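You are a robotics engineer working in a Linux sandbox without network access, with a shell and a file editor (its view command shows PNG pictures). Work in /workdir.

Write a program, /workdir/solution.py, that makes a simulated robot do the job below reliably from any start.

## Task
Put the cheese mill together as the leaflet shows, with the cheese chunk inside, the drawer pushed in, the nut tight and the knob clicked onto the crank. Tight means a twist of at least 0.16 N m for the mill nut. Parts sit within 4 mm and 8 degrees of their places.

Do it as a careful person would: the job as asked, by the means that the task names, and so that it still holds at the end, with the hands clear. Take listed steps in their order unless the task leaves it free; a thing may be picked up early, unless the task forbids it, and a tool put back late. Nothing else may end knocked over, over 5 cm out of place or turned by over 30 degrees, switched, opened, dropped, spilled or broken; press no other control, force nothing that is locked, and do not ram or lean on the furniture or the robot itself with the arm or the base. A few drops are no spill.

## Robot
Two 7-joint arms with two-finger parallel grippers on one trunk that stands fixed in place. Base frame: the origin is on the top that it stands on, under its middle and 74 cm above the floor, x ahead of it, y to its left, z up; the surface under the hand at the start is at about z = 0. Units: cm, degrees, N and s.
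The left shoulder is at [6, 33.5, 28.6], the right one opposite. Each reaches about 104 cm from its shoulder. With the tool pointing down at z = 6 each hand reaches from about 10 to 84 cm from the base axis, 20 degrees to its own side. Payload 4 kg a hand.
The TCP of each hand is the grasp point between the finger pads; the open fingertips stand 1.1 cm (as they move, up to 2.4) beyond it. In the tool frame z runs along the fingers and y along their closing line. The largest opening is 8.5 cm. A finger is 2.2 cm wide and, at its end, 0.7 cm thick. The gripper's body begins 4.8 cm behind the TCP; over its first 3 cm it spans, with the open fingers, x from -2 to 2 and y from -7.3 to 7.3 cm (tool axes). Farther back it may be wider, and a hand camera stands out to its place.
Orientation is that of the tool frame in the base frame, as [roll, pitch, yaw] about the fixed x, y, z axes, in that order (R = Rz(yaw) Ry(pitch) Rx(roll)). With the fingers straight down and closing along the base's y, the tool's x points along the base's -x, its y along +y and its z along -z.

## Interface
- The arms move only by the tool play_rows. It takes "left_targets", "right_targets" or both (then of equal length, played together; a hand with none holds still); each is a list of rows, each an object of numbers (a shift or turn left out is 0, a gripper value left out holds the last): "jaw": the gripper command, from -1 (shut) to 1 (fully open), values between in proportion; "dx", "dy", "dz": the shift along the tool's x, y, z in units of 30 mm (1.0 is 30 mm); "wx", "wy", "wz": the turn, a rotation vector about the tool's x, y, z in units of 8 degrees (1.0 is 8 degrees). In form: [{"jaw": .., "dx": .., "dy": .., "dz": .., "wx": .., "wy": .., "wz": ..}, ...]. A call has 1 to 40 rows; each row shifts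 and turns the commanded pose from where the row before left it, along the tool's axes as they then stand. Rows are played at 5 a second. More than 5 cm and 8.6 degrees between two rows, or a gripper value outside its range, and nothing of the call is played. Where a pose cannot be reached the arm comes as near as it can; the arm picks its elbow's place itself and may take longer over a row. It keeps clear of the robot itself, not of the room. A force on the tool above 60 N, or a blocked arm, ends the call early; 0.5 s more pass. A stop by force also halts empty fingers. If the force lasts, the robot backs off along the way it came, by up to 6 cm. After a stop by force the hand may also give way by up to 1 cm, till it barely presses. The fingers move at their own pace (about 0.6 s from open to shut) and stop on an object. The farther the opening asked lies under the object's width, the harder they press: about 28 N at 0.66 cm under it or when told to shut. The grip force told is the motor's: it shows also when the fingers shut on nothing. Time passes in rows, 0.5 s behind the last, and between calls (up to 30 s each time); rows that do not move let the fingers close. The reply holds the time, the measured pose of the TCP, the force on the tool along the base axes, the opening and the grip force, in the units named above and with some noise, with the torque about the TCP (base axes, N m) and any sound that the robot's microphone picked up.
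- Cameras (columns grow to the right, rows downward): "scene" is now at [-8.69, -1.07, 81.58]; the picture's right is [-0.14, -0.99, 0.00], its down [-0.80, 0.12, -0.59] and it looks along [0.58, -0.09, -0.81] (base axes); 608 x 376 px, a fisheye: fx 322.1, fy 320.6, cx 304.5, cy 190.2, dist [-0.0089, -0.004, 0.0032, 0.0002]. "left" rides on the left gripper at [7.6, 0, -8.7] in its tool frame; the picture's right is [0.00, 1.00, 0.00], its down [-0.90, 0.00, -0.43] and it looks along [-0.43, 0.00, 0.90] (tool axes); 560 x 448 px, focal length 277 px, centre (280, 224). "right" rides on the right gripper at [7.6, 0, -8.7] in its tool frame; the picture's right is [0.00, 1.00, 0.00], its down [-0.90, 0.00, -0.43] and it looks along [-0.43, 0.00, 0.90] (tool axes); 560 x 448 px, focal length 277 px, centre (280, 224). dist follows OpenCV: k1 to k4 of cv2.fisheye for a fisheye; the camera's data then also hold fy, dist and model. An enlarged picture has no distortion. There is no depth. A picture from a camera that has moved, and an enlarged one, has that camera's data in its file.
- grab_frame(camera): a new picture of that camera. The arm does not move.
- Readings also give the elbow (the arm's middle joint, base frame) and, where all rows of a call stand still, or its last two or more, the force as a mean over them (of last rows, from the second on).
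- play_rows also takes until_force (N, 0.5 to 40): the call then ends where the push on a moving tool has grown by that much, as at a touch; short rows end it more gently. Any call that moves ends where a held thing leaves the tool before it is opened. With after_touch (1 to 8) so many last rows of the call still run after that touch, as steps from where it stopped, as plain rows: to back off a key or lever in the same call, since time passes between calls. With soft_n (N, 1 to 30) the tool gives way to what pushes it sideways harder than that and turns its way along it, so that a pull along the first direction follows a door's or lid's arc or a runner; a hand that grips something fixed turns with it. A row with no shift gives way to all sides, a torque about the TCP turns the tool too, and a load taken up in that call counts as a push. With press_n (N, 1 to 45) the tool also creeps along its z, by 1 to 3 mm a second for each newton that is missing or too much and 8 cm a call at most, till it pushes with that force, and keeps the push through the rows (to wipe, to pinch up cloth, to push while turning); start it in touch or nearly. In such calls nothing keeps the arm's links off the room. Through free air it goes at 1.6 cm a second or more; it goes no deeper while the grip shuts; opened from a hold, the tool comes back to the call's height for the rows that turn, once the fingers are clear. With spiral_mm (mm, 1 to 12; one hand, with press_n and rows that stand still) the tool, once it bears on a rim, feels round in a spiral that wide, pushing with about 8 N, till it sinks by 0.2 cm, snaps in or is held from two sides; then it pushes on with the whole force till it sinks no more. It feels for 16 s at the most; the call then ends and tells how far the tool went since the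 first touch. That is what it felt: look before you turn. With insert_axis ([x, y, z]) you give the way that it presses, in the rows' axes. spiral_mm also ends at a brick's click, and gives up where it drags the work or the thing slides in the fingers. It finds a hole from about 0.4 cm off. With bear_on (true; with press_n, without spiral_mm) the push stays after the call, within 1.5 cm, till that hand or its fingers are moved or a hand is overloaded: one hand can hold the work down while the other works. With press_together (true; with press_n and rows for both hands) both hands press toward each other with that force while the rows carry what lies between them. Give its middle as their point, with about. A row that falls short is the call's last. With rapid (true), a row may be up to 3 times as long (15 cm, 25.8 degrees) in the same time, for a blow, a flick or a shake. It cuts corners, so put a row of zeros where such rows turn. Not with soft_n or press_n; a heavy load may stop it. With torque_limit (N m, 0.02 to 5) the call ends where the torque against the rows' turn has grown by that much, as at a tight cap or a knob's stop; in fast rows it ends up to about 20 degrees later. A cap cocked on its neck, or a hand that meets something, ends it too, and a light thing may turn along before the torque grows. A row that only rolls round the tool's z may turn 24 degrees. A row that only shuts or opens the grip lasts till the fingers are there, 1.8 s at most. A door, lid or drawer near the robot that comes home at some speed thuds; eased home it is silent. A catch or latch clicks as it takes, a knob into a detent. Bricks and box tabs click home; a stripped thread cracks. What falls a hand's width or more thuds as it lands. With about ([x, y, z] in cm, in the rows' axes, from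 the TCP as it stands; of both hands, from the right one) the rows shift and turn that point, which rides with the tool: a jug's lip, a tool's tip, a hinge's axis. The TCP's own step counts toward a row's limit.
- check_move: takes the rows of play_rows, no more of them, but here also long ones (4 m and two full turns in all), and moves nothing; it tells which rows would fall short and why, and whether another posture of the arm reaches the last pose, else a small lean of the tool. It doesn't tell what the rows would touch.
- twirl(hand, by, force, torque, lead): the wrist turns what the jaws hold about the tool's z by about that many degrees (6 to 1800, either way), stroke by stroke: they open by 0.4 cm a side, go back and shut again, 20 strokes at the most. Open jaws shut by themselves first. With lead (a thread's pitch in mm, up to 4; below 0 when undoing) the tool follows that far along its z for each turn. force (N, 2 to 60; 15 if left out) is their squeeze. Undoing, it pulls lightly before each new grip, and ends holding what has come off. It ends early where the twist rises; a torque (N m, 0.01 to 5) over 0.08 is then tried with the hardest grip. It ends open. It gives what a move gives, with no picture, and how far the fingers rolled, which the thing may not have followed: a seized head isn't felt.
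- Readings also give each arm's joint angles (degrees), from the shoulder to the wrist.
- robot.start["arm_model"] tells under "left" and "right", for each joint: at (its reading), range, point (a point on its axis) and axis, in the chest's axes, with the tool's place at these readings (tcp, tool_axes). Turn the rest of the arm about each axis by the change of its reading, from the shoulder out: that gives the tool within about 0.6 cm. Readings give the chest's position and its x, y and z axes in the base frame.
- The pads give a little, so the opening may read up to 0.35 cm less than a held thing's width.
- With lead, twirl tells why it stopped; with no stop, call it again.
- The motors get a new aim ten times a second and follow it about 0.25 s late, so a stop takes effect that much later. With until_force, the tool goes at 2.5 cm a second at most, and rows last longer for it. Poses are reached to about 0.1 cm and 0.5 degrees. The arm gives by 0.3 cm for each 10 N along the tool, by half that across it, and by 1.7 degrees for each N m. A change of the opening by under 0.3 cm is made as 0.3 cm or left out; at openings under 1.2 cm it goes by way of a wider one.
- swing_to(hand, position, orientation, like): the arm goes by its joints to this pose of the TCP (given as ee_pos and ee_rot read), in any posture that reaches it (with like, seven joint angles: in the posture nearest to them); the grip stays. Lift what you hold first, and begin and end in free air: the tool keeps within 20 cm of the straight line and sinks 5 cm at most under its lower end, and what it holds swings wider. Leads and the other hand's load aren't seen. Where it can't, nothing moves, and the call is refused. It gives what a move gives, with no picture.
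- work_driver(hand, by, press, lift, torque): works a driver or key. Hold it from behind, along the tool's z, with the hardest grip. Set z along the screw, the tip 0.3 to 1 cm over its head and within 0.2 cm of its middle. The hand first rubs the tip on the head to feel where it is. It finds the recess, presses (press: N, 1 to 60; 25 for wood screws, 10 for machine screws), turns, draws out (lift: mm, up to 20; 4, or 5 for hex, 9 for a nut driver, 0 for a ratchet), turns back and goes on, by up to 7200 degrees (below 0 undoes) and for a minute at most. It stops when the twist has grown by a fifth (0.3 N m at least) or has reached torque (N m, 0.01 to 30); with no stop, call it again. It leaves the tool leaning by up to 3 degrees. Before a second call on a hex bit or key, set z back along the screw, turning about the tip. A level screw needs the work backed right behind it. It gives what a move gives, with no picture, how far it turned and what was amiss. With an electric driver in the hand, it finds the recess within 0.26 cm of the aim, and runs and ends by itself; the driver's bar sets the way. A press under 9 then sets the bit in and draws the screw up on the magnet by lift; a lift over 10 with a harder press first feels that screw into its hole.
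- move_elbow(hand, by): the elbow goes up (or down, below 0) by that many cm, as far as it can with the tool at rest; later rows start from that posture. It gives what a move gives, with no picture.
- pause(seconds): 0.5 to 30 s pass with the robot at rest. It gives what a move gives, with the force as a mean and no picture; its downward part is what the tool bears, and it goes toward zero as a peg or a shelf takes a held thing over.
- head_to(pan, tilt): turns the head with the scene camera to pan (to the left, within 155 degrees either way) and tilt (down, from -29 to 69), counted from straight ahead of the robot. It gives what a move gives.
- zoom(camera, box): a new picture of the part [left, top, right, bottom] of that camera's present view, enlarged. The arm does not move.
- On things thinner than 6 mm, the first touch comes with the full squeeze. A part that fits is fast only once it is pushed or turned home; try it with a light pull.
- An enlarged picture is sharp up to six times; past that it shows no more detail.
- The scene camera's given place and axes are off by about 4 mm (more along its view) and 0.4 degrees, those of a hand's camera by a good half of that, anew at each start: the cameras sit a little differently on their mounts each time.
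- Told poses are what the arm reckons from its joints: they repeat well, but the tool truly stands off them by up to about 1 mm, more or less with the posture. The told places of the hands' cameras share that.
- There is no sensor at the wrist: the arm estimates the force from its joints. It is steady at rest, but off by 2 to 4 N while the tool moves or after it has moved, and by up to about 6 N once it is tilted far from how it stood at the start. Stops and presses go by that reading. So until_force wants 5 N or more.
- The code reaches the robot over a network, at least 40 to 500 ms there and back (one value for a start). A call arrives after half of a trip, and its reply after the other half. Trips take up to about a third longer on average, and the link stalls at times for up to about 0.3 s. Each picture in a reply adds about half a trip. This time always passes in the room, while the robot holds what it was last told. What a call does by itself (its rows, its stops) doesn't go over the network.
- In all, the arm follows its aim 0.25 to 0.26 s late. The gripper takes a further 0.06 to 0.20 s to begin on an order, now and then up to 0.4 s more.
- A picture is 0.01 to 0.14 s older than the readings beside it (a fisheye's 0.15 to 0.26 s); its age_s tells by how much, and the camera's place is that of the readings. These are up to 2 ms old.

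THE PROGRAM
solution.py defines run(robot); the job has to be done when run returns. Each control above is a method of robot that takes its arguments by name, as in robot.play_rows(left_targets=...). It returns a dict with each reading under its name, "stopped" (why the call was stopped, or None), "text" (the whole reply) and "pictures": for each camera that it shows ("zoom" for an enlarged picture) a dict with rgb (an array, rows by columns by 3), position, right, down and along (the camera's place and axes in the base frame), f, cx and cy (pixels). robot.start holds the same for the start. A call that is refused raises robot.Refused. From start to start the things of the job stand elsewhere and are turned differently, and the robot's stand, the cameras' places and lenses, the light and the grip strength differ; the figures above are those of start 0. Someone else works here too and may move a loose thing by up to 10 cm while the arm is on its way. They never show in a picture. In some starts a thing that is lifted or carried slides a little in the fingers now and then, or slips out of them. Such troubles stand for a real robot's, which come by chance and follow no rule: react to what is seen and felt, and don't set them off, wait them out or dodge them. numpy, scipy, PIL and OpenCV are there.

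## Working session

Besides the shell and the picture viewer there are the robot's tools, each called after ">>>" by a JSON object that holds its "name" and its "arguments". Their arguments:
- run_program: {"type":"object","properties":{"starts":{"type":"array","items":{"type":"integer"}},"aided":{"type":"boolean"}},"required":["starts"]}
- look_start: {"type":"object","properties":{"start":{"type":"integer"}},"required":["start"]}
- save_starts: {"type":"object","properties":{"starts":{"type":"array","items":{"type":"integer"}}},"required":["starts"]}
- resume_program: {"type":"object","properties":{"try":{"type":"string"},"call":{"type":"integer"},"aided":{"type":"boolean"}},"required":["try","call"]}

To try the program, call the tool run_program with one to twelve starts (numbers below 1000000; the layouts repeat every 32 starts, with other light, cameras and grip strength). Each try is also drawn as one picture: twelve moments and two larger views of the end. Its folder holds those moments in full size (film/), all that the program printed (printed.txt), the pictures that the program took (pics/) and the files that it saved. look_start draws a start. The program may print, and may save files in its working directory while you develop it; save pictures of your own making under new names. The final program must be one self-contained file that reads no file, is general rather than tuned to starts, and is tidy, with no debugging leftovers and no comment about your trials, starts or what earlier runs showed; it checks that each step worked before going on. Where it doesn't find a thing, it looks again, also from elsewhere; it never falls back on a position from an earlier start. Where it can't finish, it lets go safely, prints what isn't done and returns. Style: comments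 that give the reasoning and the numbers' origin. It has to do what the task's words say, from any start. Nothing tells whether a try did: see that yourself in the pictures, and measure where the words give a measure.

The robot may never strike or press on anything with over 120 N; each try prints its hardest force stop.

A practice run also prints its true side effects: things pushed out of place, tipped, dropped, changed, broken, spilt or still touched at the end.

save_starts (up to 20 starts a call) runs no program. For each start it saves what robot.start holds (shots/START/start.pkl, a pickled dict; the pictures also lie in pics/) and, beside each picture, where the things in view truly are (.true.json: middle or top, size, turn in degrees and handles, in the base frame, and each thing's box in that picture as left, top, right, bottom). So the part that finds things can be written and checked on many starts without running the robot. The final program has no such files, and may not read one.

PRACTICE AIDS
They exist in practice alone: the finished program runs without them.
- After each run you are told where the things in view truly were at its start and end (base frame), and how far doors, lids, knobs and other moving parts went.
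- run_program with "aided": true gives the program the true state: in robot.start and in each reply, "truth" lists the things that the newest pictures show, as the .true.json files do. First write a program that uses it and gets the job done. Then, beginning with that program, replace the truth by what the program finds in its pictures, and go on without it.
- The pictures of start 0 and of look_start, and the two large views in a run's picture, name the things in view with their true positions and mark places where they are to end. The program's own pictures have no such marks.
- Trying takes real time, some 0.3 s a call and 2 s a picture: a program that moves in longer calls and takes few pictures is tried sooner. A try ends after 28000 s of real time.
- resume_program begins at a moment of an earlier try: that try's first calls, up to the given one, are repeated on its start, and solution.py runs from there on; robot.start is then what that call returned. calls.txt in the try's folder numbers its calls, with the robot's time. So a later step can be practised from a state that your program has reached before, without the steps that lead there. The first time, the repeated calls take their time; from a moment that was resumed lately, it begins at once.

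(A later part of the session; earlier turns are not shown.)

```bash
cd /workdir && cat w/src/i_job.py
```

```text
# ------------------------------------------------------------------------------ moving parts

# The room that the drawer and the fingers need in front of the slot, in the mill's frame.
LANE = Shape(block(4, 17, -6, 6, 0, 8))


def fit_held(view, name, T, pads):
    """Fit a held part that was last known at T. Between flat pads it can slide along them and
    swing about the closing line, and the cheese can turn on its pointed ends; the fit allows
    for that only where the picture asks for it."""
    shape = SHAPES[name]
    still = refine([view], shape, T, looseness(T, level=0.1, height=0.05, tip=0.5, turn=3), 0.25)
    starts = [T] + search(view, shape, raised(T, -0.5), 1.2, range(-24, 25, 6), frame=pads)
    slid = [refine([view], shape, U, looseness(U, 0.5, 0.1, 1.5, 6, pads[:3, :3]), 0.25) for U in starts]
    if name == 'cheese':
        slid += [refine([view], shape, U, looseness(U, level=0.3, height=0.1, tip=1.5, turn=5), 0.25)
                 for U in search(view, shape, T, 0.5, range(-20, 21, 5))]
    # A shift along the line of sight changes the picture little, so far slides have to fit better.
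    best = max(slid, key=lambda f: f.support - 0.05 * gap_between(f.pose, T)[0])
    return best if best.support > still.support + 0.07 + 0.05 * gap_between(best.pose, T)[0] else still


def uprights(name, T):
    """The poses in which a part that lies at T may be let go so as to end upright. Near the table
    the hand can tip by only 120 degrees and roll by 50, so a flat part that lies on its back, or
    the crank on its edge, is only brought well past its balance."""
    if name == 'crank' and 60 < lean(T) < 120:
        return [raised(resting(name, 4, roll * np.sign(T[2, 1])), drop) for drop in (0, 0.4, 0.8) for roll in (45, 55)]
    if name in ('disc', 'lid', 'crank') and lean(T) > 60:
        return [resting(name, tip) for tip in (45, -45, 55, -55, 65, -65)]
    return [resting(name)]


class Mover(Workplace):
    """Takes parts up, carries them and puts them down."""

    def seat_goals(self, name):
        """The poses in which the part may leave the hand at the mill."""
        seat = self.scene.seat(name) @ pose((DRAWER_PUSH * (name == 'drawer'), 0, 0))
        return [seat @ pose(yaw=spin) for spin in range(0, 360, PERIOD.get(name, 15))]

    def free_spots(self, name, near):
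        """Places round the mill where a part can stand, the best first."""
        scene, mill = self.scene, self.scene.poses['mill']
        spots = apply(mill, [(x, y, 0) for radius in (17, 22, 27, 33) for x, y in ring(radius, 20)])
        columns = spots[:, None] + [(0, 0, z) for z in (1, 8, 16, 24)]
        room = np.min([shape.distance(T, columns).min(1) for shape, T in scene.things(but=[name])]
                      + [scene.table.margin(spots)], 0)
        if 'drawer' not in scene.seated:
            room = np.minimum(room, LANE.distance(mill, spots) + 2)
        cost = (np.linalg.norm(spots - mill[:3, 3], axis=1) / 10 + np.linalg.norm(spots - near, axis=1) / 20
                - room.clip(None, 10))
        return [spots[i] for i in np.argsort(cost) if room[i] > SHAPES[name].radius + 3][:10]

    def plan_to_seat(self, name, T):
        picks = lean(T) < 20 and self.planner.picks(name, GRIPS[name][0], T)
        return picks and self.planner.transfer(T, picks, self.seat_goals(name), True)

    def plan_to_table(self, name, T, rest, spots, onward=None):
        """A plan that takes a part from T into a rest on one of the spots, or None. `onward`
        tells from which poses its way goes on."""
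        planner, step = self.planner, 45 if period_of(name, rest) == 360 else 15
        places = [[pose(spot, yaw) @ rest for yaw in range(0, 360, step)] for spot in spots]
        for picks in filter(None, (planner.picks(name, grip, T) for grip in GRIPS[name])):
            for goals in places:
                if onward and planner.transfer(T, picks, goals, False):
                    if period_of(name, settled(name, rest)) == 360:
                        goals[:] = [goal for goal in goals if onward(name, settled(name, goal))]
                    elif not onward(name, settled(name, goals[0])):
                        goals.clear()
                plan = planner.transfer(T, picks, goals, False)
                if plan:
                    return plan
        return None

    def plan_upright(self, name, T, spots=None):
        """A plan that sets a part up on one of the spots, or where it lies, ready for its seat."""
        spots = spots or [middle_of(name, T) * [1, 1, 0]]
        return first(self.plan_to_table(name, T, rest, spots, self.plan_to_seat) for rest in uprights(name, T))

    def plan_aside(self, name):
        T = self.scene.poses[name]
        return self.plan_to_table(name, T, rests_like(name, T)[0], self.free_spots(name, T[:3, 3]))

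    def plan_for(self, name):
        """The next leg of a part's way: to its seat; or else upright onto the table; or else turned
        so that it can be set up; or else just into the open."""
        T = self.scene.poses[name]
        spots, rests = self.free_spots(name, T[:3, 3]), rests_like(name, T)
        rests = [rest for rest in rests if 20 < lean(rest) < lean(T) - 40] + rests[:int(lean(T) > 20)]
        return (self.plan_to_seat(name, T) or self.plan_upright(name, T, spots)
                or first(self.plan_to_table(name, T, rest, spots[:4], self.plan_upright) for rest in rests)
                or self.plan_aside(name))

    def take(self, plan):
        """Look at the part, grip it and lift it. False if it lies otherwise than planned."""
        scene, hand, grasp = self.scene, plan.hand, plan.grasp
        name, grip = grasp.name, grasp.grip
        planned = scene.poses[name]
        hand.jaw(grip.opening)
        self.travel(hand, plan.posture)
        self.watch(hand)
        if gap_between(planned, scene.poses[name])[0] > 4:
            return False
        fit = self.inspect(hand, name, max(1, SHAPES[name].radius / 3), roughly=True)
        if fit.support < SURE:
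            self.search_for(name)
            return False
        scene.poses[name] = spun_like(name, fit.pose, planned)
        path = grasp.path(scene.poses[name])
        if (gap_between(planned, scene.poses[name])[1] > 20
                or not self.planner.can_follow(hand, path, grip.opening, **grasp.checks(scene.poses[name]))):
            return False

        # A last look from just above it, where a camera's error of angle counts least.
        hand.go(path[0])
        hand.go(path[5])
        fit = self.inspect(hand, name, 0.5)
        if fit.support > SURE and gap_between(fit.pose, scene.poses[name])[0] < 0.6:
            scene.poses[name], path = fit.pose, grasp.path(fit.pose)
            hand.go(path[6])
            if not hand.line(path[-1], 0.4, until_force=TOUCH + 2)['stopped']:
                hand.settle(path[-1], within=0.06)
                hand.jaw(0)
                if abs(hand.opening - grip.width + 0.1) < 0.4:
                    # The fingers push the part to their middle.
                    in_hand = inv(hand.pose) @ scene.poses.pop(name)
                    hand.in_hand = moved(in_hand, [0, -apply(in_hand, grip.point)[1], 0])
                    hand.holds, hand.grip = name, grip
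                    scene.handled.add(name)
                else:
                    hand.jaw(grip.opening)
            hand.go(path[5], 1)
        hand.go(path[0])
        return hand.holds is not None

    def carry(self, hand, goals, to_seat):
        """Bring the held part over the goal that is best reached; gives that goal."""
        name = hand.holds
        paths = [self.planner.delivery(name, goal @ inv(hand.in_hand), to_seat) for goal in goals]
        choice = self.planner.reach(paths, hand.grip.opening, [hand])
        if choice is None:
            raise Trouble(f'the {name} cannot be brought there as it is held')
        self.travel(hand, choice[2])
        return choice[1][-1] @ hand.in_hand

    def see_load(self, hand):
        """Measure how the part sits between the fingers. Where the picture leaves that open, the
        last measure stands: the opening tells that it is there, and all that follows is guarded."""
        name, T = hand.holds, hand.pose @ hand.in_hand
        view = hand.look(middle_of(name, T) - [0, 0, 0.3], SHAPES[name].radius + 0.8)
        view.blockers += self.scene.things(but=['head'])
        fit = fit_held(view, name, T, hand.pose @ pose((0, 0, tip_at(hand.opening) - BITE), roll=90))
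        if fit.support > SURE:
            hand.in_hand = inv(hand.pose) @ spun_like(name, fit.pose, T)

    def let_go(self, hand, T):
        name, hand.holds = hand.holds, None
        hand.jaw(hand.grip.opening)
        self.scene.poses[name] = T

    def touch_down(self, hand, E, step=0.2):
        """Lower the hand to E. The last 3 mm are not guarded, because after a stop by force the
        hand gives way by as much, and the part would then fall when let go."""
        if not hand.line(raised(E, 0.2), step, until_force=TOUCH)['stopped']:
            hand.line(raised(E, -0.1), 0.1)

    def set_down(self, hand, goals):
        goal = self.carry(hand, goals, to_seat=False)
        self.see_load(hand)
        hand.go(raised(goal @ inv(hand.in_hand), 1.5))
        self.see_load(hand)
        E = goal @ inv(hand.in_hand)
        self.touch_down(hand, E)
        self.let_go(hand, settled(hand.holds, goal))
        hand.go(E @ pose((0, 0, -3)), 0.6)
        hand.go(raised(E, HOVER))

    def back_off(self, hand):
        """After a trouble: lift the hand clear of everything and put what it holds on the table."""
        for _ in range(10):
            clear = hand.pose[2, 3] > HOVER and self.scene.clearance(placed(hand.balls(), hand.pose[None]))[0] > 1.5
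            if clear or hand.line(raised(hand.pose, 2.5), 0.6, until_force=2 * TOUCH)['stopped']:
                break
        if hand.holds:
            name, T = hand.holds, hand.pose @ hand.in_hand
            rest = rests_like(name, T)[0]
            spots = self.free_spots(name, T[:3, 3])
            self.set_down(hand, [pose(spot, yaw) @ rest for spot in spots for yaw in range(0, 360, 45)])


# ---------------------------------------------------------------------------------- the job

SPINDLE = Shape(turned((0.39, SPINDLE_TOP - 3), (0.39, SPINDLE_TOP - 0.15), (0.3, SPINDLE_TOP)))
# The heights in the mill's frame at which a part's underside has to be lined up with something:
# the spindle's top, the disc's hub, the cheese and the ring, the hexagon's top, the pin's top.
GATES = {'disc': [SPINDLE_TOP], 'cheese': [7.4], 'barrel': [9.35, 6.8], 'plate': [SPINDLE_TOP],
         'lid': [15.95], 'crank': [15.95], 'nut': [SPINDLE_TOP], 'knob': [14.95 + PIN_TOP]}
# A part that rests on something beside its seat is at least 6 mm too high (the lid on the barrel's rim).
NEAR_SEAT = 0.45
THREAD = 0.8        # the nut slides down to this height above its seat before the thread takes
PITCH = 1.25        # mm; the thread is M8
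TIGHT = 0.3         # N m; 0.16 is asked for, and the wrist's reading is off by up to 0.1


class Job(Mover):

    def see_seat(self, hand):
        """The held part's seat, from the thing that guides it, in the camera that sees the part."""
        scene, name = self.scene, hand.holds
        if name == 'knob':
            guide, shape, point, radius, turn = 'crank', SHAPES['crank'], (PIN_AT - 1, 0, 1), 3, 3
        else:
            guide, shape, point, radius, turn = 'mill', SPINDLE, (0, 0, SPINDLE_TOP - 0.5), 1.5, 0.1
        T = scene.poses[guide]
        others = scene.things(but=(guide, 'head')) + [(SHAPES[name], hand.pose @ hand.in_hand)]
        fit = locate([hand.look(apply(T, point), radius)], shape, T, 0.4, others=others, turn=turn)
        return fit.pose @ inv(T) @ scene.seat(name) if fit.support > SURE else scene.seat(name)

    def feel_in(self, hand):
        """Let the robot feel for the hole under the held part, with the 8 N that it feels with."""
        hand.play([{}] * 5, press_n=8, spiral_mm=3, insert_axis=(-hand.pose[2, :3]).tolist())

    def slide_in(self, hand, E):
        """Lay the drawer on the base plate before the slot, whose mouth is bevelled by 3 mm, and slide it in."""
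        mouth = moved(E, self.scene.poses['mill'][:3, 0] * (DRAWER_SLIDE - 0.6))
        hand.go(raised(mouth, 0.5), 0.5)
        hand.settle(raised(mouth, 0.5), apply(hand.in_hand, (-4, 0, 0)), 0.08)
        hand.line(raised(mouth, 0.05), 0.15)
        hand.line(raised(E, 0.05), 0.2, until_force=TOUCH + 3)

    def lower_in(self, hand, E, seat):
        """Lower the held part, lining it up above each gate; where it bears on a rim, feel for the hole."""
        name = hand.holds
        for gate in GATES[name]:
            above = raised(E, gate + 0.3 - seat[2, 3])
            if hand.line(above, 0.4, until_force=TOUCH)['stopped']:
                return
            hand.settle(above, hand.in_hand[:3, 3])
        self.touch_down(hand, E)
        if name not in ('cheese', 'barrel') and hand.pose[2, 3] > E[2, 3] + NEAR_SEAT:
            self.feel_in(hand)
            if hand.pose[2, 3] < E[2, 3] + 0.7 * (gate - seat[2, 3]):
                hand.line(raised(E, 0.2), 0.2, until_force=TOUCH)

    def insert(self, hand):
        """Put the held part into its seat, measuring both anew for each try."""
        scene, name = self.scene, hand.holds
        goal = self.carry(hand, self.seat_goals(name), to_seat=True)
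        spin = inv(scene.seat(name)) @ goal @ pose((0, 0, THREAD * (name == 'nut')))
        hand.sound = ''
        for _ in range(4):
            path = self.planner.delivery(name, goal @ inv(hand.in_hand), True)
            if name == 'drawer':
                hand.go(raised(path[5], 1.8))
                seat = goal
            else:
                hand.go(path[0])
                seat = self.see_seat(hand) @ spin
                hand.go(raised(seat @ inv(hand.in_hand), entry_rise(name)))
            self.see_load(hand)
            E = seat @ inv(hand.in_hand)
            if name == 'drawer':
                self.slide_in(hand, E)
            else:
                self.lower_in(hand, E, seat)
            # The drawer only has to be well inside the slot, as it is pushed from there.
            allowed = {'drawer': 0.9, 'nut': 0.3}.get(name, NEAR_SEAT)
            log(name, 'left', (hand.pose - E)[:3, 3].round(2))
            if gap_between(hand.pose, E)[0] > allowed:
                self.see_load(hand)
            left = gap_between(hand.pose @ hand.in_hand, seat)[0]
            if left < allowed:
                break
            back = (path[5] - path[10])[:3, 3]
            hand.go(moved(hand.pose, back * (1 - left / np.linalg.norm(back))), 0.5)
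        else:
            raise Trouble(f'the {name} stopped {left:.1f} cm short of its seat')
        self.let_go(hand, hand.pose @ hand.in_hand if name == 'drawer' else scene.seat(name))
        if name == 'nut':
            self.screw(hand)
        scene.seated.add(name)
        hand.go(raised(hand.pose, 2.5), 0.6)
        hand.go(raised(hand.pose, max(entry_rise(name), 6) - 2.5))

    def screw(self, hand):
        """Twirl the nut until the twist rises. That takes six turns; if it comes much sooner,
        the nut is cocked, so it is undone and started anew."""
        turn = 0
        for _ in range(8):
            reply = hand.call('twirl', hand=hand.side, by=900, force=15, torque=TIGHT, lead=PITCH)
            turn += reply['fingers rolled']
            if 'rose to the torque' in reply['text']:
                if turn > 1200:
                    return
                hand.call('twirl', hand=hand.side, by=-turn - 180, force=30, lead=-PITCH)
                turn = 0
        raise Lost('the nut turns without getting tight')

    def press_knob(self, hand):
        """Press on the knob's top with the shut fingertips, harder and harder, until it snaps."""
        top = self.scene.poses['knob'] @ pose((0, 0, SHAPES['knob'].corners[:, 2].max()))
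        T = tool(top[:3, 3], bearing(hand.pose[:, 0])) @ pose((0, 0, -tip_at(0)))
        hand.jaw(0)
        hand.go(raised(T, 0.8), 0.6)
        for force in (15, 25, 35, 45, 45):
            if 'snap' not in hand.sound:
                hand.play([{}] * 10, press_n=force)
                log('pressed', force, (hand.pose - T)[:3, 3].round(2))
        hand.go(raised(T, 2), 0.6)
        hand.go(raised(T, 5))
        hand.jaw(WIDEST)
        if 'snap' not in hand.sound:
            raise Trouble('the knob did not click')

    def push_drawer(self):
        """Push the drawer home by its knob with the shut fingertips; where they stop tells how far it went."""
        scene = self.scene
        home, inward = apply(scene.seat('drawer'), (5.97, 0, 1.72)), -scene.poses['mill'][:3, 0]
        back, paths = -inward * (DRAWER_PUSH + 2), []
        for heading, tilt in itertools.product(bearing(inward) + np.arange(0, 360, 90), (0, 20, 35, -20)):
            T = tool(home, heading, tilt) @ pose((0, 0, 0.8 - tip_at(0)))
            if abs(T[:3, 2] @ inward) > 0.01 or tilt == 0:
                # The shut fingertips are 2.2 wide and, together, 1.4 thick.
                half = 1.1 * abs(T[:3, 0] @ inward) + 0.7 * abs(T[:3, 1] @ inward) + 0.8 * max(T[:3, 2] @ inward, 0)
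                paths.append(path_through(moved(T, -half * inward), back, back + [0, 0, HOVER]))
        choice = self.planner.reach(paths, 0, self.hands, skip=['drawer'])
        if choice is None:
            raise Trouble('no hand can reach to push the drawer')
        hand, path, q = choice
        hand.jaw(0)
        self.travel(hand, q)
        hand.go(path[5])
        for force in (TOUCH + 5, 25, 40):
            hand.line(moved(path[-1], 1.5 * inward), 0.2, until_force=force)
            left = (path[-1] - hand.pose)[:3, 3] @ inward
            log('push left', round(left, 2), path[-1][:3, 2].round(2))
            if left < 0.3:
                break
        hand.go(path[5])
        hand.go(path[0])
        hand.jaw(WIDEST)
        if abs(left) > 0.6:
            raise Trouble(f'the drawer stands {left:.1f} cm out')
        scene.poses['drawer'] = scene.seat('drawer')
        return hand

    def confirm(self, hand, name):
        """Whether a part that was felt to go home is seen there, too. If not, it counts as loose
        again; only a drawer that stands out is left in its slot, to be pushed once more."""
        scene, T = self.scene, self.see_at_mill(name, hand)
        if T is None and not self.search_for(name):
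            print(f'The {name} was felt to go home and is seen nowhere else; going on.')
            T = scene.seat(name)
        home = T is not None and is_home(name, T, scene.seat(name))
        if T is not None:
            scene.poses[name] = scene.seat(name) if home else T
        if not home and (T is None or name != 'drawer'):
            scene.seated.discard(name)
        return home

    def make_room(self, name, cleared):
        """No grasp reaches a part: move its nearest neighbour that is not yet `cleared` away, or else look again."""
        T = self.scene.poses[name]
        gaps = {other: gap_between(T, self.scene.poses[other])[0] for other in self.scene.loose()}
        for other in sorted(gaps.keys() - cleared, key=gaps.get):
            if gaps[other] < 15 and self.plan_aside(other):
                cleared.add(other)
                self.move(other, aside=True)
                return
        self.search_for(name)

    def move(self, name, aside=False):
        """Take a part to its seat, or only out of the way; gives the hand that did it."""
        scene, hand, last, cleared = self.scene, None, None, {name}
        for _ in range(12):
            try:
                if hand:
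                    self.back_off(hand)
                if name in scene.seated:
                    return hand
                if name not in scene.poses and not self.search_for(name, last) and not self.search_for(name):
                    break
                plan = self.plan_aside(name) if aside else self.plan_for(name)
                if plan is None:
                    self.make_room(name, cleared)
                    continue
                hand = plan.hand
                if not self.take(plan):
                    continue
                if not plan.stands:
                    self.insert(hand)
                    return hand
                self.set_down(hand, plan.stands)
                if aside:
                    return hand
            except Trouble as trouble:
                print(f'Trying again: {trouble}.')
                if isinstance(trouble, Lost):
                    scene.poses.pop(name, None)
                    last = hand.pose @ hand.in_hand
        raise Trouble(f'the {name} could not be ' + ('brought to its place' if name in scene.poses else 'found'))

    def fit(self, name):
        scene = self.scene
        if name == 'drawer':
            for other in scene.loose():
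                points = apply(scene.poses[other], SHAPES[other].points)
                if other != name and LANE.distance(scene.poses['mill'], points).min() < 0:
                    self.move(other, aside=True)
        for _ in range(3):
            hand = self.move(name)
            try:
                if name == 'drawer':
                    hand = self.push_drawer()
                if name == 'knob':
                    self.press_knob(hand)
                if self.confirm(hand, name):
                    return
            except Trouble as trouble:
                print(f'Trying again: {trouble}.')
                for hand in self.hands:
                    self.back_off(hand)
                scene.seated.discard('knob')
        raise Trouble(f'the {name} does not stay in its place')

    def withdraw(self):
        """Put down what is still held and fold the arms away."""
        for hand, step in itertools.product(self.hands, (self.back_off, lambda hand: self.travel(hand, PARKED))):
            try:
                step(hand)
            except Trouble as trouble:
                print(f'While clearing away: {trouble}.')


def run(robot):
    job, done = Job(robot), []
    try:
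        job.survey()
        for name in ORDER:
            job.fit(name)
            done.append(name)
        print('The mill is put together.')
    except Trouble as trouble:
        print(f'Stopped: {trouble}. Not done: {", ".join(ORDER[len(done):])}.')
    finally:
        job.withdraw()
```

```bash
cd /workdir && cat w/devrun.py && cat w/lg.sh w/pm.sh w/sm.sh w/ed.py w/e5.py && ls runs/027_start14 | head -50
```

```text
"""dev wrapper: logs calls and fits, saves the job's state at each step for resume_program"""
import sys,os,pickle,time,traceback,glob,re
os.environ.setdefault('OMP_NUM_THREADS','1')
sys.path.insert(0,'/workdir/w')
import numpy as np, cv2
import sol as S
from dev import truth,draw
from PIL import Image
cv2.setNumThreads(1)
LOG=None; N=[0]; TRUTH={}
def log(*a):
    print(*a,file=LOG,flush=True)
def f2(v,k=2): return '['+' '.join(f'{x:.{k}f}' for x in v)+']'
def ps(T): return f2(T[:3,3])+' '+f2(S.Rotation.from_matrix(T[:3,:3]).as_euler('xyz',degrees=True),1)
class Proxy:
    def __init__(s,r): s._r=r; s.start=r.start; s.Refused=r.Refused
    def __getattr__(s,n):
        if n.startswith('_'): raise AttributeError(n)
        def f(**k):
            N[0]+=1
            try: r=getattr(s._r,n)(**k)
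            except s.Refused as e: log(f'#{N[0]} {n} REFUSED {e}'); raise
            if r.get('truth'): TRUTH.update(truth(r['truth']))
            h=k.get('hand') or ('left' if 'left_targets' in k else 'right' if 'right_targets' in k else None)
            if h and h+'_ee_pos' in r:
                rows=k.get(h+'_targets'); o={a:b for a,b in k.items() if a not in('hand','position','orientation','like','left_targets','right_targets')}
                w=(f"jaw{rows[0]['jaw']:.2f}" if 'jaw' in rows[0] else f'{len(rows)}r') if rows else n
                extra=[l for l in r['text'].split('\n') if l and not re.match(r'(t:|left_|right_|chest|head pan|truth|left joints|right joints)',l)]
                log(f"#{N[0]} t{r['t']:.0f} {h[0]} {w} {o or ''} {f2(r[h+'_ee_pos'])} {f2(r[h+'_ee_rot'],1)} F{f2(r[h+'_contact_force'],0)} o{r[h+'_opening']}"+(' q'+f2(r[h+'_joint angles'],0) if n=='swing_to' else ''),' | '.join(extra)[:400])
            return r
        return f
depth=[0]; K=[0]
def name_of(shape):
    for n,s in list(S.SHAPES.items())+[(k,v) for k,v in vars(S).items() if isinstance(v,S.Shape)]:
        if s is shape: return n
    return '?'
_n=name_of
def name_of(s): return _n(s).lower()
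def wrap_fit(fn,oi):
    def g(views,shape,T,*a,**k):
        depth[0]+=1
        try: r=fn(views,shape,T,*a,**k)
        finally: depth[0]-=1
        caller=sys._getframe(1).f_code.co_name
        if caller=='fit_lying': caller=CALLER[0]
        if caller=='<listcomp>' and sys._getframe(2).f_code.co_name=='see_at_mill' or caller=='see_at_mill': caller='check'
        if LOG and depth[0]==0 and caller not in('fit_fallen','find','<listcomp>','<genexpr>','fit_held'):
            n=name_of(shape); d=(r.pose-T)[:3,3]; K[0]+=1
            e=''
            pass
            if n in TRUTH and caller in('inspect','watch','check','see_load','measure_leaflet'): e=' err'+f2(S.apply(r.pose,shape.middle)-S.apply(TRUTH[n],shape.middle))
            log(f'   fit{K[0]} {caller} {n} sup {r.support:.2f} seen {r.seen:.2f} {ps(r.pose)} moved {f2(d)} {S.gap_between(T,r.pose)[1]:.1f}deg'+e)
            if caller!='watch' or r.support<S.SURE:
                others=k.get('others',a[oi] if len(a)>oi else ())
                Image.fromarray(draw(views[0],[(shape,r.pose)],1,others)).save(f'fit{K[0]:03d}_{caller}_{n}.jpg',quality=88)
                v=views[0]; sl=v._slopes; v._slopes={}
                pickle.dump((v.rgb,v.eye,v.axes,v.f,v.centre,n,T,r.pose,JOB[0] and {h.side:(h.pose,h.opening,h.holds,h.in_hand) for h in JOB[0].hands},JOB[0] and JOB[0].scene.poses),open(f'fit{K[0]:03d}.pkl','wb')); v._slopes=sl
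        return r
    return g
S.refine=wrap_fit(S.refine,2); S.locate=wrap_fit(S.locate,2)
_fl=S.fit_lying
_wl=wrap_fit(lambda views,shape,T,reach,others,roughly=False:_fl(views[0],name_of(shape),T,reach,others,roughly),1)
def fit_lying(view,name,T,reach,others,roughly=False):
    CALLER[0]=sys._getframe(1).f_code.co_name
    return _wl([view],S.SHAPES[name],T,reach,others,roughly)
S.fit_lying=fit_lying; CALLER=[None]
_fh=S.fit_held
def _fh2(views,shape,T,pads): return _fh(views[0],name_of(shape),T,pads)
_w=wrap_fit(_fh2,9)
def see_load(view,name,T,pads): return _w([view],S.SHAPES[name],T,pads)
S.fit_held=see_load
_ff=S.fit_fallen; I=[0]
def fit_fallen(views,name,near,table,others):
    r=_ff(views,name,near,table,others)
    if LOG:
        I[0]+=1
        log(f'   ident{I[0]} {name}',r and f'sup {r.support:.2f} lean {S.lean(r.pose):.0f} low {S.lowest(name,r.pose):.2f} {f2(S.middle_of(name,r.pose))}','true',name in TRUTH and f2(S.middle_of(name,TRUTH[name])))
        for v in views: v._slopes={}
        pickle.dump((views,name,near,table,others,TRUTH.get(name)),open(f'ident{I[0]:02d}.pkl','wb'))
        Image.fromarray(np.hstack([draw(v,[(S.SHAPES[name],r.pose)] if r else []) for v in views])).save(f'ident{I[0]:02d}.jpg')
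    return r
S.fit_fallen=fit_fallen
JOB=[None]; S.log=log
def save(job,tag):
    st=dict(poses=job.scene.poses,seated=job.scene.seated,handled=job.scene.handled,margins=job.scene.margins,table=(job.scene.table.pose,job.scene.table.half),start={k:v for k,v in job.robot.start.items() if k!='pictures'},
            hands=[{k:v for k,v in vars(h).items() if k not in('robot','arm')} for h in job.hands],n=N[0],extra={k:v for k,v in vars(job).items() if k not in('robot','scene','hands','planner')})
    pickle.dump(st,open(f'state_{tag}.pkl','wb')); log(f'== {tag} at call {N[0]} cpu {time.process_time():.0f}')
def restore(robot,path):
    st=pickle.load(open(path,'rb')); robot.start=st['start']; job=S.Job(robot); sc=job.scene
    sc.handled=st.get('handled',set()); sc.margins['leaflet']=1
    sc.poses,sc.seated=st['poses'],set(st['seated']); sc.table=S.Table.__new__(S.Table); sc.table.pose,sc.table.half=st['table']
    sc.shapes['wall']=sc.table.wall_behind(sc.poses['leaflet'])[0]; vars(job).update(st['extra'])
    for h,d in zip(job.hands,st['hands']): vars(h).update(d)
    N[0]=st['n']; return job
def trace(cls,*names):
    for n in names:
        def mk(fn,n):
            def g(self,*a,**k):
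                if n=='fit': save(self,a[0])
                log('>',n,*[x if isinstance(x,str) else (f'{x.grasp.name} {x.hand.side} w{x.grasp.grip.width} tilt {x.grasp.tilt} slant {x.grasp.slant} seat {not x.stands}' if isinstance(x,S.Plan) else getattr(x,'side','')) for x in a])
                JOB[0]=self
                try: r=fn(self,*a,**k)
                except S.Trouble as e: log('!! Trouble in',n,':',e); raise
                if n=='calibrate': log('   mount',f2(S.twist_between(S.CAMERA,a[0].mount@S.CAMERA)*[1,1,1,57.3,57.3,57.3]),'mill',ps(self.scene.poses['mill']))
                if r is False: log('< False')
                return r
            return g
        if hasattr(cls,n): setattr(cls,n,mk(getattr(cls,n),n))
trace(S.Job,'measure_leaflet','identify','confirm','see_at_mill','fit','take','insert','set_down','push_drawer','calibrate','search_for','screw','back_off','make_room','press_knob')
def throw(self,hand,rng):
    """dev only: throw the held part, to practise the recovery"""
    n=hand.holds
    hand.go(S.raised(hand.pose,rng.uniform(-8,3)))
    to=S.bearing((self.scene.poses['mill']-hand.pose)[:3,3])
    for _ in range(20):
        d=S.pose(yaw=to+rng.normal()*90)[:3,0]; sp=rng.uniform(.5,3)
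        if self.scene.clearance(S.placed(hand.balls(),np.array([S.moved(hand.pose,k*sp*d) for k in (1,2,3,4)]))).min()>2: break
    else: sp=0
    v=(d*sp)@hand.pose[:3,:3]/3; w=rng.uniform(-.45,.45,3)*(sp>0)
    rows=[dict(dx=v[0],dy=v[1],dz=v[2],wx=w[0],wy=w[1],wz=w[2]) for _ in range(4)]
    rows=[{k:float(x) for k,x in r.items()} for r in rows]; rows[1]['jaw']=float(np.clip(2*(hand.opening+1)/8.5-1,-1,1))
    hand.holds=None; hand.play(rows); hand.aim=hand.pose; hand.jaw(0)
def force_drops(names,seed):
    pending=list(names); rng=np.random.default_rng(seed); carry=S.Mover.carry
    def g(self,hand,goals,to_seat):
        n=hand.holds
        if n in pending:
            pending.remove(n); throw(self,hand,rng)
            raise S.Lost(f'DROP {n}')
        return carry(self,hand,goals,to_seat)
    S.Mover.carry=g
class Done(Exception): pass
def practise(robot,names,rounds=3,seed=0,resume=None):
    """throw each part some times; a recovery counts when the part is again held by its seat grip"""
    robot=begin(robot); rng=np.random.default_rng(seed+int(abs(robot.start["left_ee_pos"][0])*100))
    def insert(self,hand): raise Done(hand)
    S.Job.insert=insert
    if resume:
        now=robot.start; job=restore(robot,resume)
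        for h in job.hands: h.read(now)
    else: job=S.Job(robot); job.survey()
    JOB[0]=job; k=0
    for name in names:
        hand=None
        for r in range(rounds+1):
            try:
                if hand:
                    throw(job,hand,rng); k+=1; job.last=hand.pose@hand.in_hand; save(job,f'{k}{name}')
                if hand or (resume and name not in job.scene.poses):
                    if hand: job.back_off(hand)
                    job.search_for(name,job.last)
                    if name in job.scene.poses: T=job.scene.poses[name]; log(f'@@ lies lean {S.lean(T):.0f} at {f2(S.middle_of(name,T),1)}'+(f' err {np.linalg.norm(S.middle_of(name,T)-S.middle_of(name,TRUTH[name])):.1f}' if name in TRUTH else ''))
                job.move(name)
            except Done as d: hand=d.args[0]; log('@@ ok')
            except Exception as e:
                log(traceback.format_exc()); log('@@ FAILED',repr(e)[:100]); job.withdraw(); hand=None; break
        if hand:
            try: job.back_off(hand); job.back_off(hand)
            except S.Trouble as e: log('@@ end trouble',e)
    job.withdraw()
def begin(robot):
    global LOG
    LOG=open('log.txt','w'); return Proxy(robot)
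def main(robot,upto=None,resume=None,drops=()):
    robot=begin(robot)
    if drops: force_drops(drops,int(abs(robot.start["left_ee_pos"][0])*100))
    try:
        if resume:
            job=restore(robot,resume); first=S.ORDER.index(resume.split('state_')[1][:-4])
        else:
            job=S.Job(robot); job.survey(); first=0
        for name in S.ORDER[first:S.ORDER.index(upto)+1 if upto else None]: job.fit(name)
        save(job,'end')
        if not upto: job.withdraw()
    except Exception as e:
        log(traceback.format_exc()); print('EXC',repr(e)[:200]); job.withdraw()
# usage: lg.sh run_dir_suffix [pattern to start from] [max lines]; V=1 shows calls too
d=$(ls -d /workdir/runs/*$1 | tail -1)
sed -n "/${2:-.}/,\$p" $d/log.txt | grep -v -E '^ +(File|~|\^|try:|return|self\.|for |raise|hand\.|if |\(self|reply|r=|\.\.\.)|^Traceback| watch ' | { if [ -z "$V" ]; then grep -v -E '^#.*(\] |o[0-9.]+ )$'; else cat; fi; } | sed -E 's/-0\.0+( |\])/0\1/g; s/ 0\.0+( |\])/ 0\1/g' | cut -c1-${W:-150} | head -${3:-200}
# summary of practice runs: pm.sh 026
for d in /workdir/runs/$1_start*; do echo "== $(basename $d)"; grep -E '^(!!|< False|== |@@|> take|> search_for|> make_room|> nudge)|REFUSED|stopped \(.*(blocked|force above)' $d/log.txt | sed -E 's/^== ([0-9a-z]+) at call ([0-9]+).*/~\1#\2/; s/^#([0-9]+) .*(REFUSED|stopped .{35}).*/#\1 \2/; s/Trouble in //; s/^> take [a-z]+ (.)[a-z]+ (w[0-9.]+) tilt (-?[0-9]+) slant [0-9]+ seat (.).*/\1\2t\3\4/; s/^> search_for.*/S/; s/^< False/no/; s/^@@ //; s/lies lean //; s/ at \[/[/' | cut -c1-80 | uniq | tr '\n' ' ' | sed 's/~/\n/g' | tail -n +${2:-1}; echo; done
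# summary of runs: sm.sh 024
for d in /workdir/runs/$1_start*; do echo "== $(basename $d) $(grep -E '^==' $d/log.txt | tail -1)"; grep -E '^(!!|< False|== |> search_for|> make_room|> back_off|pressed [34]|sol\.|[A-Za-z]*Error)|REFUSED|heard: (thud|crack|pop)|stopped: (a|the arm|force|blocked)' $d/log.txt | sed -E 's/^== ([a-z]+) .*/[\1]/; s/^#([0-9]+) .*(heard: [a-z]+|REFUSED|stopped: .{20}).*/#\1 \2/; s/Trouble in //' | cut -c1-90 | uniq | tr '\n' ';' | sed 's/\];/]/g'; echo; done
def sub(f,a,b,n=1):
    f='/workdir/w/'+f; s=open(f).read(); assert s.count(a)==n or (n==0 and a in s),(f,a,s.count(a)); open(f,'w').write(s.replace(a,b))
def between(f,a,b,new):
    """replace from the start of a up to (not including) b"""
    f='/workdir/w/'+f; s=open(f).read(); i=s.index(a); j=s.index(b,i) if b else len(s); open(f,'w').write(s[:i]+new+s[j:])
from ed import *
sub('src/f_plan.py',"""              *(Grip((0, 0, z), 1.6, ANY, 0, leans=FALLEN) for z in (3.5, 5))],""","""              *(Grip((0, 0, z), width, ANY, 0, leans=FALLEN) for z, width in ((3.5, 1.6), (5, 1.6), (0.4, 6.3)))],""")
between('src/i_job.py',"    def back_off(self, hand):","    def back_off",'''    def nudge(self, name):
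        """Push a part that no grasp reaches toward the open, with the shut fingertips; False if no hand can."""
        scene, T = self.scene, self.scene.poses[name]
        middle, points = middle_of(name, T), apply(T, SHAPES[name].points)
        paths, costs, ends = [], [], []
        for angle in range(0, 360, 30):
            way = pose(yaw=angle)[:3, 0]
            room = scene.clearance(np.c_[points, np.zeros(len(points))] + np.outer([0, 3, NUDGE], [*way, 0])[:, None]
                                   + [0, 0, 0.5, 0], skip=[name])
            if room.min() < min(room[0], 0) - 0.3 or scene.table.margin(middle + NUDGE * way) < 10:
                continue
            # The fingertips come down 2 cm behind it, at the height of its middle or less.
            behind = middle * [1, 1, 0] + way * (((points - middle) @ way).min() - 2) + [0, 0, np.clip(middle[2], 0.5, 2)]
            for heading, tilt in itertools.product(range(0, 360, 30), (0, 20, 35, 50)):
                start = tool(behind + [0, 0, 1.1 * np.sin(np.radians(tilt))], heading, tilt) @ pose((0, 0, -tip_at(0)))
                path = path_through(moved(start, (NUDGE + 1) * way), -(NUDGE + 1) * way,
                                    -(NUDGE + 1) * way + [0, 0, HOVER])
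                # Nothing but the fingertips may meet it on the way down.
                if SHAPES[name].distance(T, placed(hand_balls(0), path[:6])[..., :3].reshape(-1, 3)).min() > 0.7:
                    paths.append(path)
                    costs.append(np.linalg.norm(middle + NUDGE * way - scene.poses['mill'][:3, 3]) / 5 - room[-1] / 2)
        choice = paths and self.planner.reach(paths, 0, self.hands, costs, skip=[name])
        if not choice:
            return False
        hand, path, q = choice
        hand.jaw(0)
        self.travel(hand, q)
        if not hand.line(path[5], 0.5, until_force=TOUCH)['stopped']:
            hand.line(path[-1], 0.3, until_force=TOUCH + 3)
        scene.handled.add(name)
        hand.go(moved(hand.pose, unit((path[5] - path[-1])[:3, 3])), 0.5)
        self.back_off(hand)
        return True

''')
sub('src/i_job.py',"""LANE = Shape(block(4, 17, -6, 6, 0, 8))
""","""LANE = Shape(block(4, 17, -6, 6, 0, 8))
NUDGE = 7       # how far a part is pushed out of a spot where no grasp reaches it
""")
calls.txt
film
film.png
fit001.pkl
fit001_find_furniture_mill.jpg
fit002.pkl
fit002_find_furniture_mill.jpg
fit003.pkl
fit003_find_furniture_mill.jpg
fit004.pkl
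fit004_find_furniture_mill.jpg
fit005.pkl
fit005_find_furniture_leaflet.jpg
fit006.pkl
fit006_calibrate_mill.jpg
fit007.pkl
fit007_calibrate_mill.jpg
fit008.pkl
fit008_calibrate_mill.jpg
fit009.pkl
fit009_calibrate_mill.jpg
fit010.pkl
fit010_calibrate_mill.jpg
fit011.pkl
fit011_calibrate_mill.jpg
fit012.pkl
fit012_measure_leaflet_leaflet.jpg
fit015.pkl
fit015_inspect_disc.jpg
fit016.pkl
fit016_inspect_disc.jpg
fit017.pkl
fit017_identify_disc.jpg
fit018.pkl
fit018_identify_disc.jpg
fit019.pkl
fit019_identify_disc.jpg
fit020.pkl
fit020_identify_disc.jpg
fit023.pkl
fit023_inspect_disc.jpg
fit024.pkl
fit024_inspect_disc.jpg
fit025.pkl
fit025_identify_disc.jpg
fit026.pkl
fit026_identify_disc.jpg
fit027.pkl
fit027_identify_disc.jpg
fit028.pkl
```

```bash
cd /workdir && awk '/== 11lid/{f=1} f' runs/027_start14/log.txt | cut -c1-260 | head -90
```

```text
== 11lid at call 378 cpu 86
> back_off left
#379 t712 l 5r {'until_force': 14} [22.30 -11.54 13.18] [176.8 -47.0 170.4] F[2 -4 -4] o0.0 
#380 t713 l 5r {'until_force': 14} [22.30 -11.55 15.69] [176.9 -47.0 170.4] F[1 -3 -4] o0.0 
> search_for lid 
#381 t715 l jaw1.00  [22.29 -11.53 15.64] [176.8 -47.0 170.4] F[1 -3 -4] o8.51 
#382 t717 l swing_to  [23.86 -11.06 28.91] [179.9 -24.9 -179.9] F[-0 -2 -4] o8.51 q[35 39 -40 68 0 89 110] 
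> identify lid 
#384 t719 l jaw1.00  [23.85 -11.09 28.88] [179.9 -25.0 -179.9] F[-0 -2 -4] o8.51 
#385 t722 l swing_to  [11.84 -8.75 16.97] [-180.0 0.1 180.0] F[0 -2 -1] o8.51 q[80 24 -3 103 2 53 96] 
#387 t723 l jaw1.00  [11.85 -8.76 16.96] [179.9 0.1 180.0] F[0 -2 -1] o8.51 
#388 t726 l swing_to  [13.30 -11.86 16.97] [180.0 -0.2 -130.0] F[0 1 0] o8.51 q[87 28 9 97 -6 55 54] 
< False
#390 t731 l swing_to  [39.46 0.61 44.59] [-169.2 -25.4 -71.5] F[0 1 -2] o8.51 q[44 1 2 86 -3 65 27] 
#391 t734 l swing_to  [37.16 26.32 68.71] [-172.3 -54.2 -12.1] F[1 1 -3] o8.51 q[-4 -25 -11 75 0 75 -0] 
#396 t738 l jaw1.00  [37.16 26.29 68.69] [-172.1 -54.5 -12.4] F[-1 1 -3] o8.51 
#397 t742 l swing_to  [26.84 -13.60 28.84] [-179.9 -24.8 -90.1] F[0 2 0] o8.51 q[47 15 -14 98 -12 46 37] 
#399 t744 l jaw1.00  [26.89 -13.52 28.90] [179.8 -24.8 -90.2] F[0 1 0] o8.51 
#400 t745 l swing_to  [5.04 -14.00 28.90] [-179.8 -24.9 -120.1] F[1 -1 0] o8.51 q[66 11 -18 104 -16 46 46] 
#402 t747 l jaw1.00  [5.11 -14.03 28.89] [-180.0 -24.9 -120.0] F[1 -1 0] o8.51 
#403 t750 l swing_to  [26.69 17.88 28.91] [180.0 -25.0 -89.9] F[0 -1 -1] o8.51 q[37 -13 25 126 -22 62 87] 
#405 t752 l jaw1.00  [26.70 17.88 28.92] [-180.0 -24.9 -89.9] F[0 -1 -1] o8.51 
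#406 t756 l swing_to  [48.62 -13.77 28.89] [180.0 -24.7 -60.0] F[-1 1 -1] o8.51 q[40 29 -6 76 -4 51 16] 
#408 t758 r jaw1.00  [37.18 -26.30 68.66] [171.9 -54.3 12.6] F[-1 1 -0] o8.51 
#409 t762 l swing_to  [37.12 26.34 68.65] [-172.0 -54.4 -12.6] F[2 0 -2] o8.51 q[-3 -25 -11 75 0 75 -0] 
#410 t764 r swing_to  [34.08 1.87 47.72] [167.3 -33.0 70.4] F[-2 -1 1] o8.51 q[16 -6 -31 90 -3 60 19] 
#411 t766 r swing_to  [4.97 12.44 28.92] [-180.0 -24.9 120.2] F[-3 -1 -1] o8.51 q[41 13 -48 105 -5 45 37] 
#413 t768 r jaw1.00  [4.97 12.40 28.87] [-179.9 -25.0 120.1] F[-2 -1 -1] o8.51 
#414 t770 r swing_to  [37.87 -20.91 26.54] [179.3 -14.1 75.4] F[1 -0 -1] o8.51 q[-6 3 -16 114 -14 58 72] 
#415 t773 r swing_to  [24.56 -49.29 28.87] [180.0 -24.9 29.9] F[-1 1 -0] o8.51 q[-42 -8 26 122 -23 70 107] 
#417 t775 r jaw1.00  [24.61 -49.28 28.88] [179.9 -24.8 30.0] F[-1 1 -0] o8.51 
#418 t778 r swing_to  [55.66 -37.60 37.01] [162.2 -16.1 51.7] F[-1 1 -0] o8.51 q[8 9 19 91 -9 58 63] 
#419 t782 r swing_to  [48.39 12.72 28.84] [179.8 -25.1 60.0] F[-2 1 0] o8.51 q[39 28 -8 79 -4 49 17] 
#421 t783 r jaw1.00  [48.42 12.68 28.88] [179.9 -25.2 60.0] F[-2 1 0] o8.51 
#422 t787 r swing_to  [44.15 -49.98 37.40] [169.1 -10.9 37.6] F[-2 1 -1] o8.51 q[-25 4 4 93 -6 70 66] 
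#423 t793 r swing_to  [1.43 -49.39 28.88] [179.8 -24.8 30.2] F[-0 -0 -1] o8.51 q[-100 -2 25 117 -10 87 157] 
#425 t794 r jaw1.00  [1.43 -49.41 28.88] [179.9 -24.8 30.2] F[-0 -0 -1] o8.51 
#426 t796 r swing_to  [9.63 -49.94 38.32] [-179.9 -17.9 57.7] F[-2 1 -0] o8.51 q[-71 -10 18 104 -7 101 146] 
#427 t800 r swing_to  [50.21 -50.55 28.90] [-179.9 -25.1 90.1] F[-3 0 0] o8.51 q[-38 34 -6 69 -17 92 124] 
#429 t801 l jaw1.00  [37.16 26.31 68.64] [-171.9 -54.3 -12.7] F[2 1 -2] o8.51 
#430 t808 r swing_to  [37.18 -26.31 68.64] [172.0 -54.3 12.4] F[-1 -1 0] o8.51 q[-4 -25 -11 75 0 75 0] 
#431 t812 l swing_to  [24.07 47.90 28.85] [-180.0 -25.2 -30.2] F[-1 -0 0] o8.51 q[34 -46 55 125 20 68 42] 
#433 t814 l jaw1.00  [24.08 47.91 28.87] [-180.0 -25.1 -30.1] F[-1 -0 0] o8.51 
#434 t817 l swing_to  [23.70 20.88 35.08] [-155.9 13.0 -134.5] F[-2 -0 -1] o8.51 q[83 -33 7 125 28 74 57] 
#435 t820 l swing_to  [-4.30 14.58 37.02] [-179.3 49.9 110.5] F[2 1 -1] o8.51 q[128 -21 -42 126 36 79 73] 
#436 t824 l swing_to  [0.89 47.80 28.90] [179.8 -25.0 -30.1] F[-0 -1 -1] o8.51 q[156 25 -101 116 6 86 127] 
< False
> search_for lid 
> see_at_mill lid
#438 t828 r jaw1.00  [37.19 -26.31 68.64] [171.9 -54.3 12.5] F[-1 -1 0] o8.51 
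#439 t829 r jaw1.00  [37.19 -26.31 68.64] [171.9 -54.3 12.5] F[-1 -1 0] o8.51 
#440 t831 r jaw1.00  [37.19 -26.31 68.64] [171.9 -54.3 12.5] F[-1 -1 0] o8.51 
#441 t833 r jaw1.00  [37.19 -26.31 68.64] [171.9 -54.3 12.5] F[-1 -1 0] o8.51 
#442 t834 r jaw1.00  [37.19 -26.31 68.64] [171.9 -54.3 12.5] F[-1 -1 0] o8.51 
#443 t836 r jaw1.00  [37.19 -26.31 68.64] [171.9 -54.3 12.5] F[-1 -1 0] o8.51 
#444 t838 r jaw1.00  [37.19 -26.31 68.64] [171.9 -54.3 12.5] F[-1 -1 0] o8.51 
#445 t840 r jaw1.00  [37.19 -26.31 68.64] [171.9 -54.3 12.5] F[-1 -1 0] o8.51 
#446 t841 r jaw1.00  [37.19 -26.31 68.64] [171.9 -54.3 12.5] F[-1 -1 0] o8.51 
#447 t843 r jaw1.00  [37.19 -26.31 68.64] [171.9 -54.3 12.5] F[-1 -1 0] o8.51 
#448 t845 r jaw1.00  [37.19 -26.31 68.64] [171.9 -54.3 12.5] F[-1 -1 0] o8.51 
#449 t846 r jaw1.00  [37.19 -26.31 68.64] [171.9 -54.3 12.5] F[-1 -1 0] o8.51 
!! Trouble in search_for : there is no free way for the left arm
> search_for lid 
> see_at_mill lid
#450 t849 r jaw1.00  [37.19 -26.31 68.64] [171.9 -54.3 12.5] F[-1 -1 0] o8.51 
#451 t850 r jaw1.00  [37.19 -26.31 68.64] [171.9 -54.3 12.5] F[-1 -1 0] o8.51 
#452 t852 r jaw1.00  [37.19 -26.31 68.64] [171.9 -54.3 12.5] F[-1 -1 0] o8.51 
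#453 t854 r jaw1.00  [37.19 -26.31 68.64] [171.9 -54.3 12.5] F[-1 -1 0] o8.51 
#454 t856 r jaw1.00  [37.19 -26.31 68.64] [171.9 -54.3 12.5] F[-1 -1 0] o8.51 
#455 t858 r jaw1.00  [37.19 -26.31 68.64] [171.9 -54.3 12.5] F[-1 -1 0] o8.51 
#456 t860 r jaw1.00  [37.19 -26.31 68.64] [171.9 -54.3 12.5] F[-1 -1 0] o8.51 
#457 t862 r jaw1.00  [37.19 -26.31 68.64] [171.9 -54.3 12.5] F[-1 -1 0] o8.51 
#458 t863 r jaw1.00  [37.19 -26.31 68.64] [171.9 -54.3 12.5] F[-1 -1 0] o8.51 
#459 t865 r jaw1.00  [37.19 -26.31 68.64] [171.9 -54.3 12.5] F[-1 -1 0] o8.51 
#460 t867 r jaw1.00  [37.19 -26.31 68.64] [171.9 -54.3 12.5] F[-1 -1 0] o8.51 
#461 t869 r jaw1.00  [37.19 -26.31 68.64] [171.9 -54.3 12.5] F[-1 -1 0] o8.51 
!! Trouble in search_for : there is no free way for the left arm
> search_for lid 
> see_at_mill lid
#462 t871 r jaw1.00  [37.19 -26.31 68.64] [171.9 -54.3 12.5] F[-1 -1 0] o8.51 
#463 t873 r jaw1.00  [37.19 -26.31 68.64] [171.9 -54.3 12.5] F[-1 -1 0] o8.51 
#464 t875 r jaw1.00  [37.19 -26.31 68.64] [171.9 -54.3 12.5] F[-1 -1 0] o8.51 
#465 t877 r jaw1.00  [37.19 -26.31 68.64] [171.9 -54.3 12.5] F[-1 -1 0] o8.51 
#466 t879 r jaw1.00  [37.19 -26.31 68.64] [171.9 -54.3 12.5] F[-1 -1 0] o8.51 
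#467 t881 r jaw1.00  [37.19 -26.31 68.64] [171.9 -54.3 12.5] F[-1 -1 0] o8.51 
#468 t883 r jaw1.00  [37.19 -26.31 68.64] [171.9 -54.3 12.5] F[-1 -1 0] o8.51 
#469 t885 r jaw1.00  [37.19 -26.31 68.64] [171.9 -54.3 12.5] F[-1 -1 0] o8.51 
#470 t887 r jaw1.00  [37.19 -26.31 68.64] [171.9 -54.3 12.5] F[-1 -1 0] o8.51 
#471 t888 r jaw1.00  [37.19 -26.31 68.64] [171.9 -54.3 12.5] F[-1 -1 0] o8.51 
#472 t890 r jaw1.00  [37.19 -26.31 68.64] [171.9 -54.3 12.5] F[-1 -1 0] o8.51 
```

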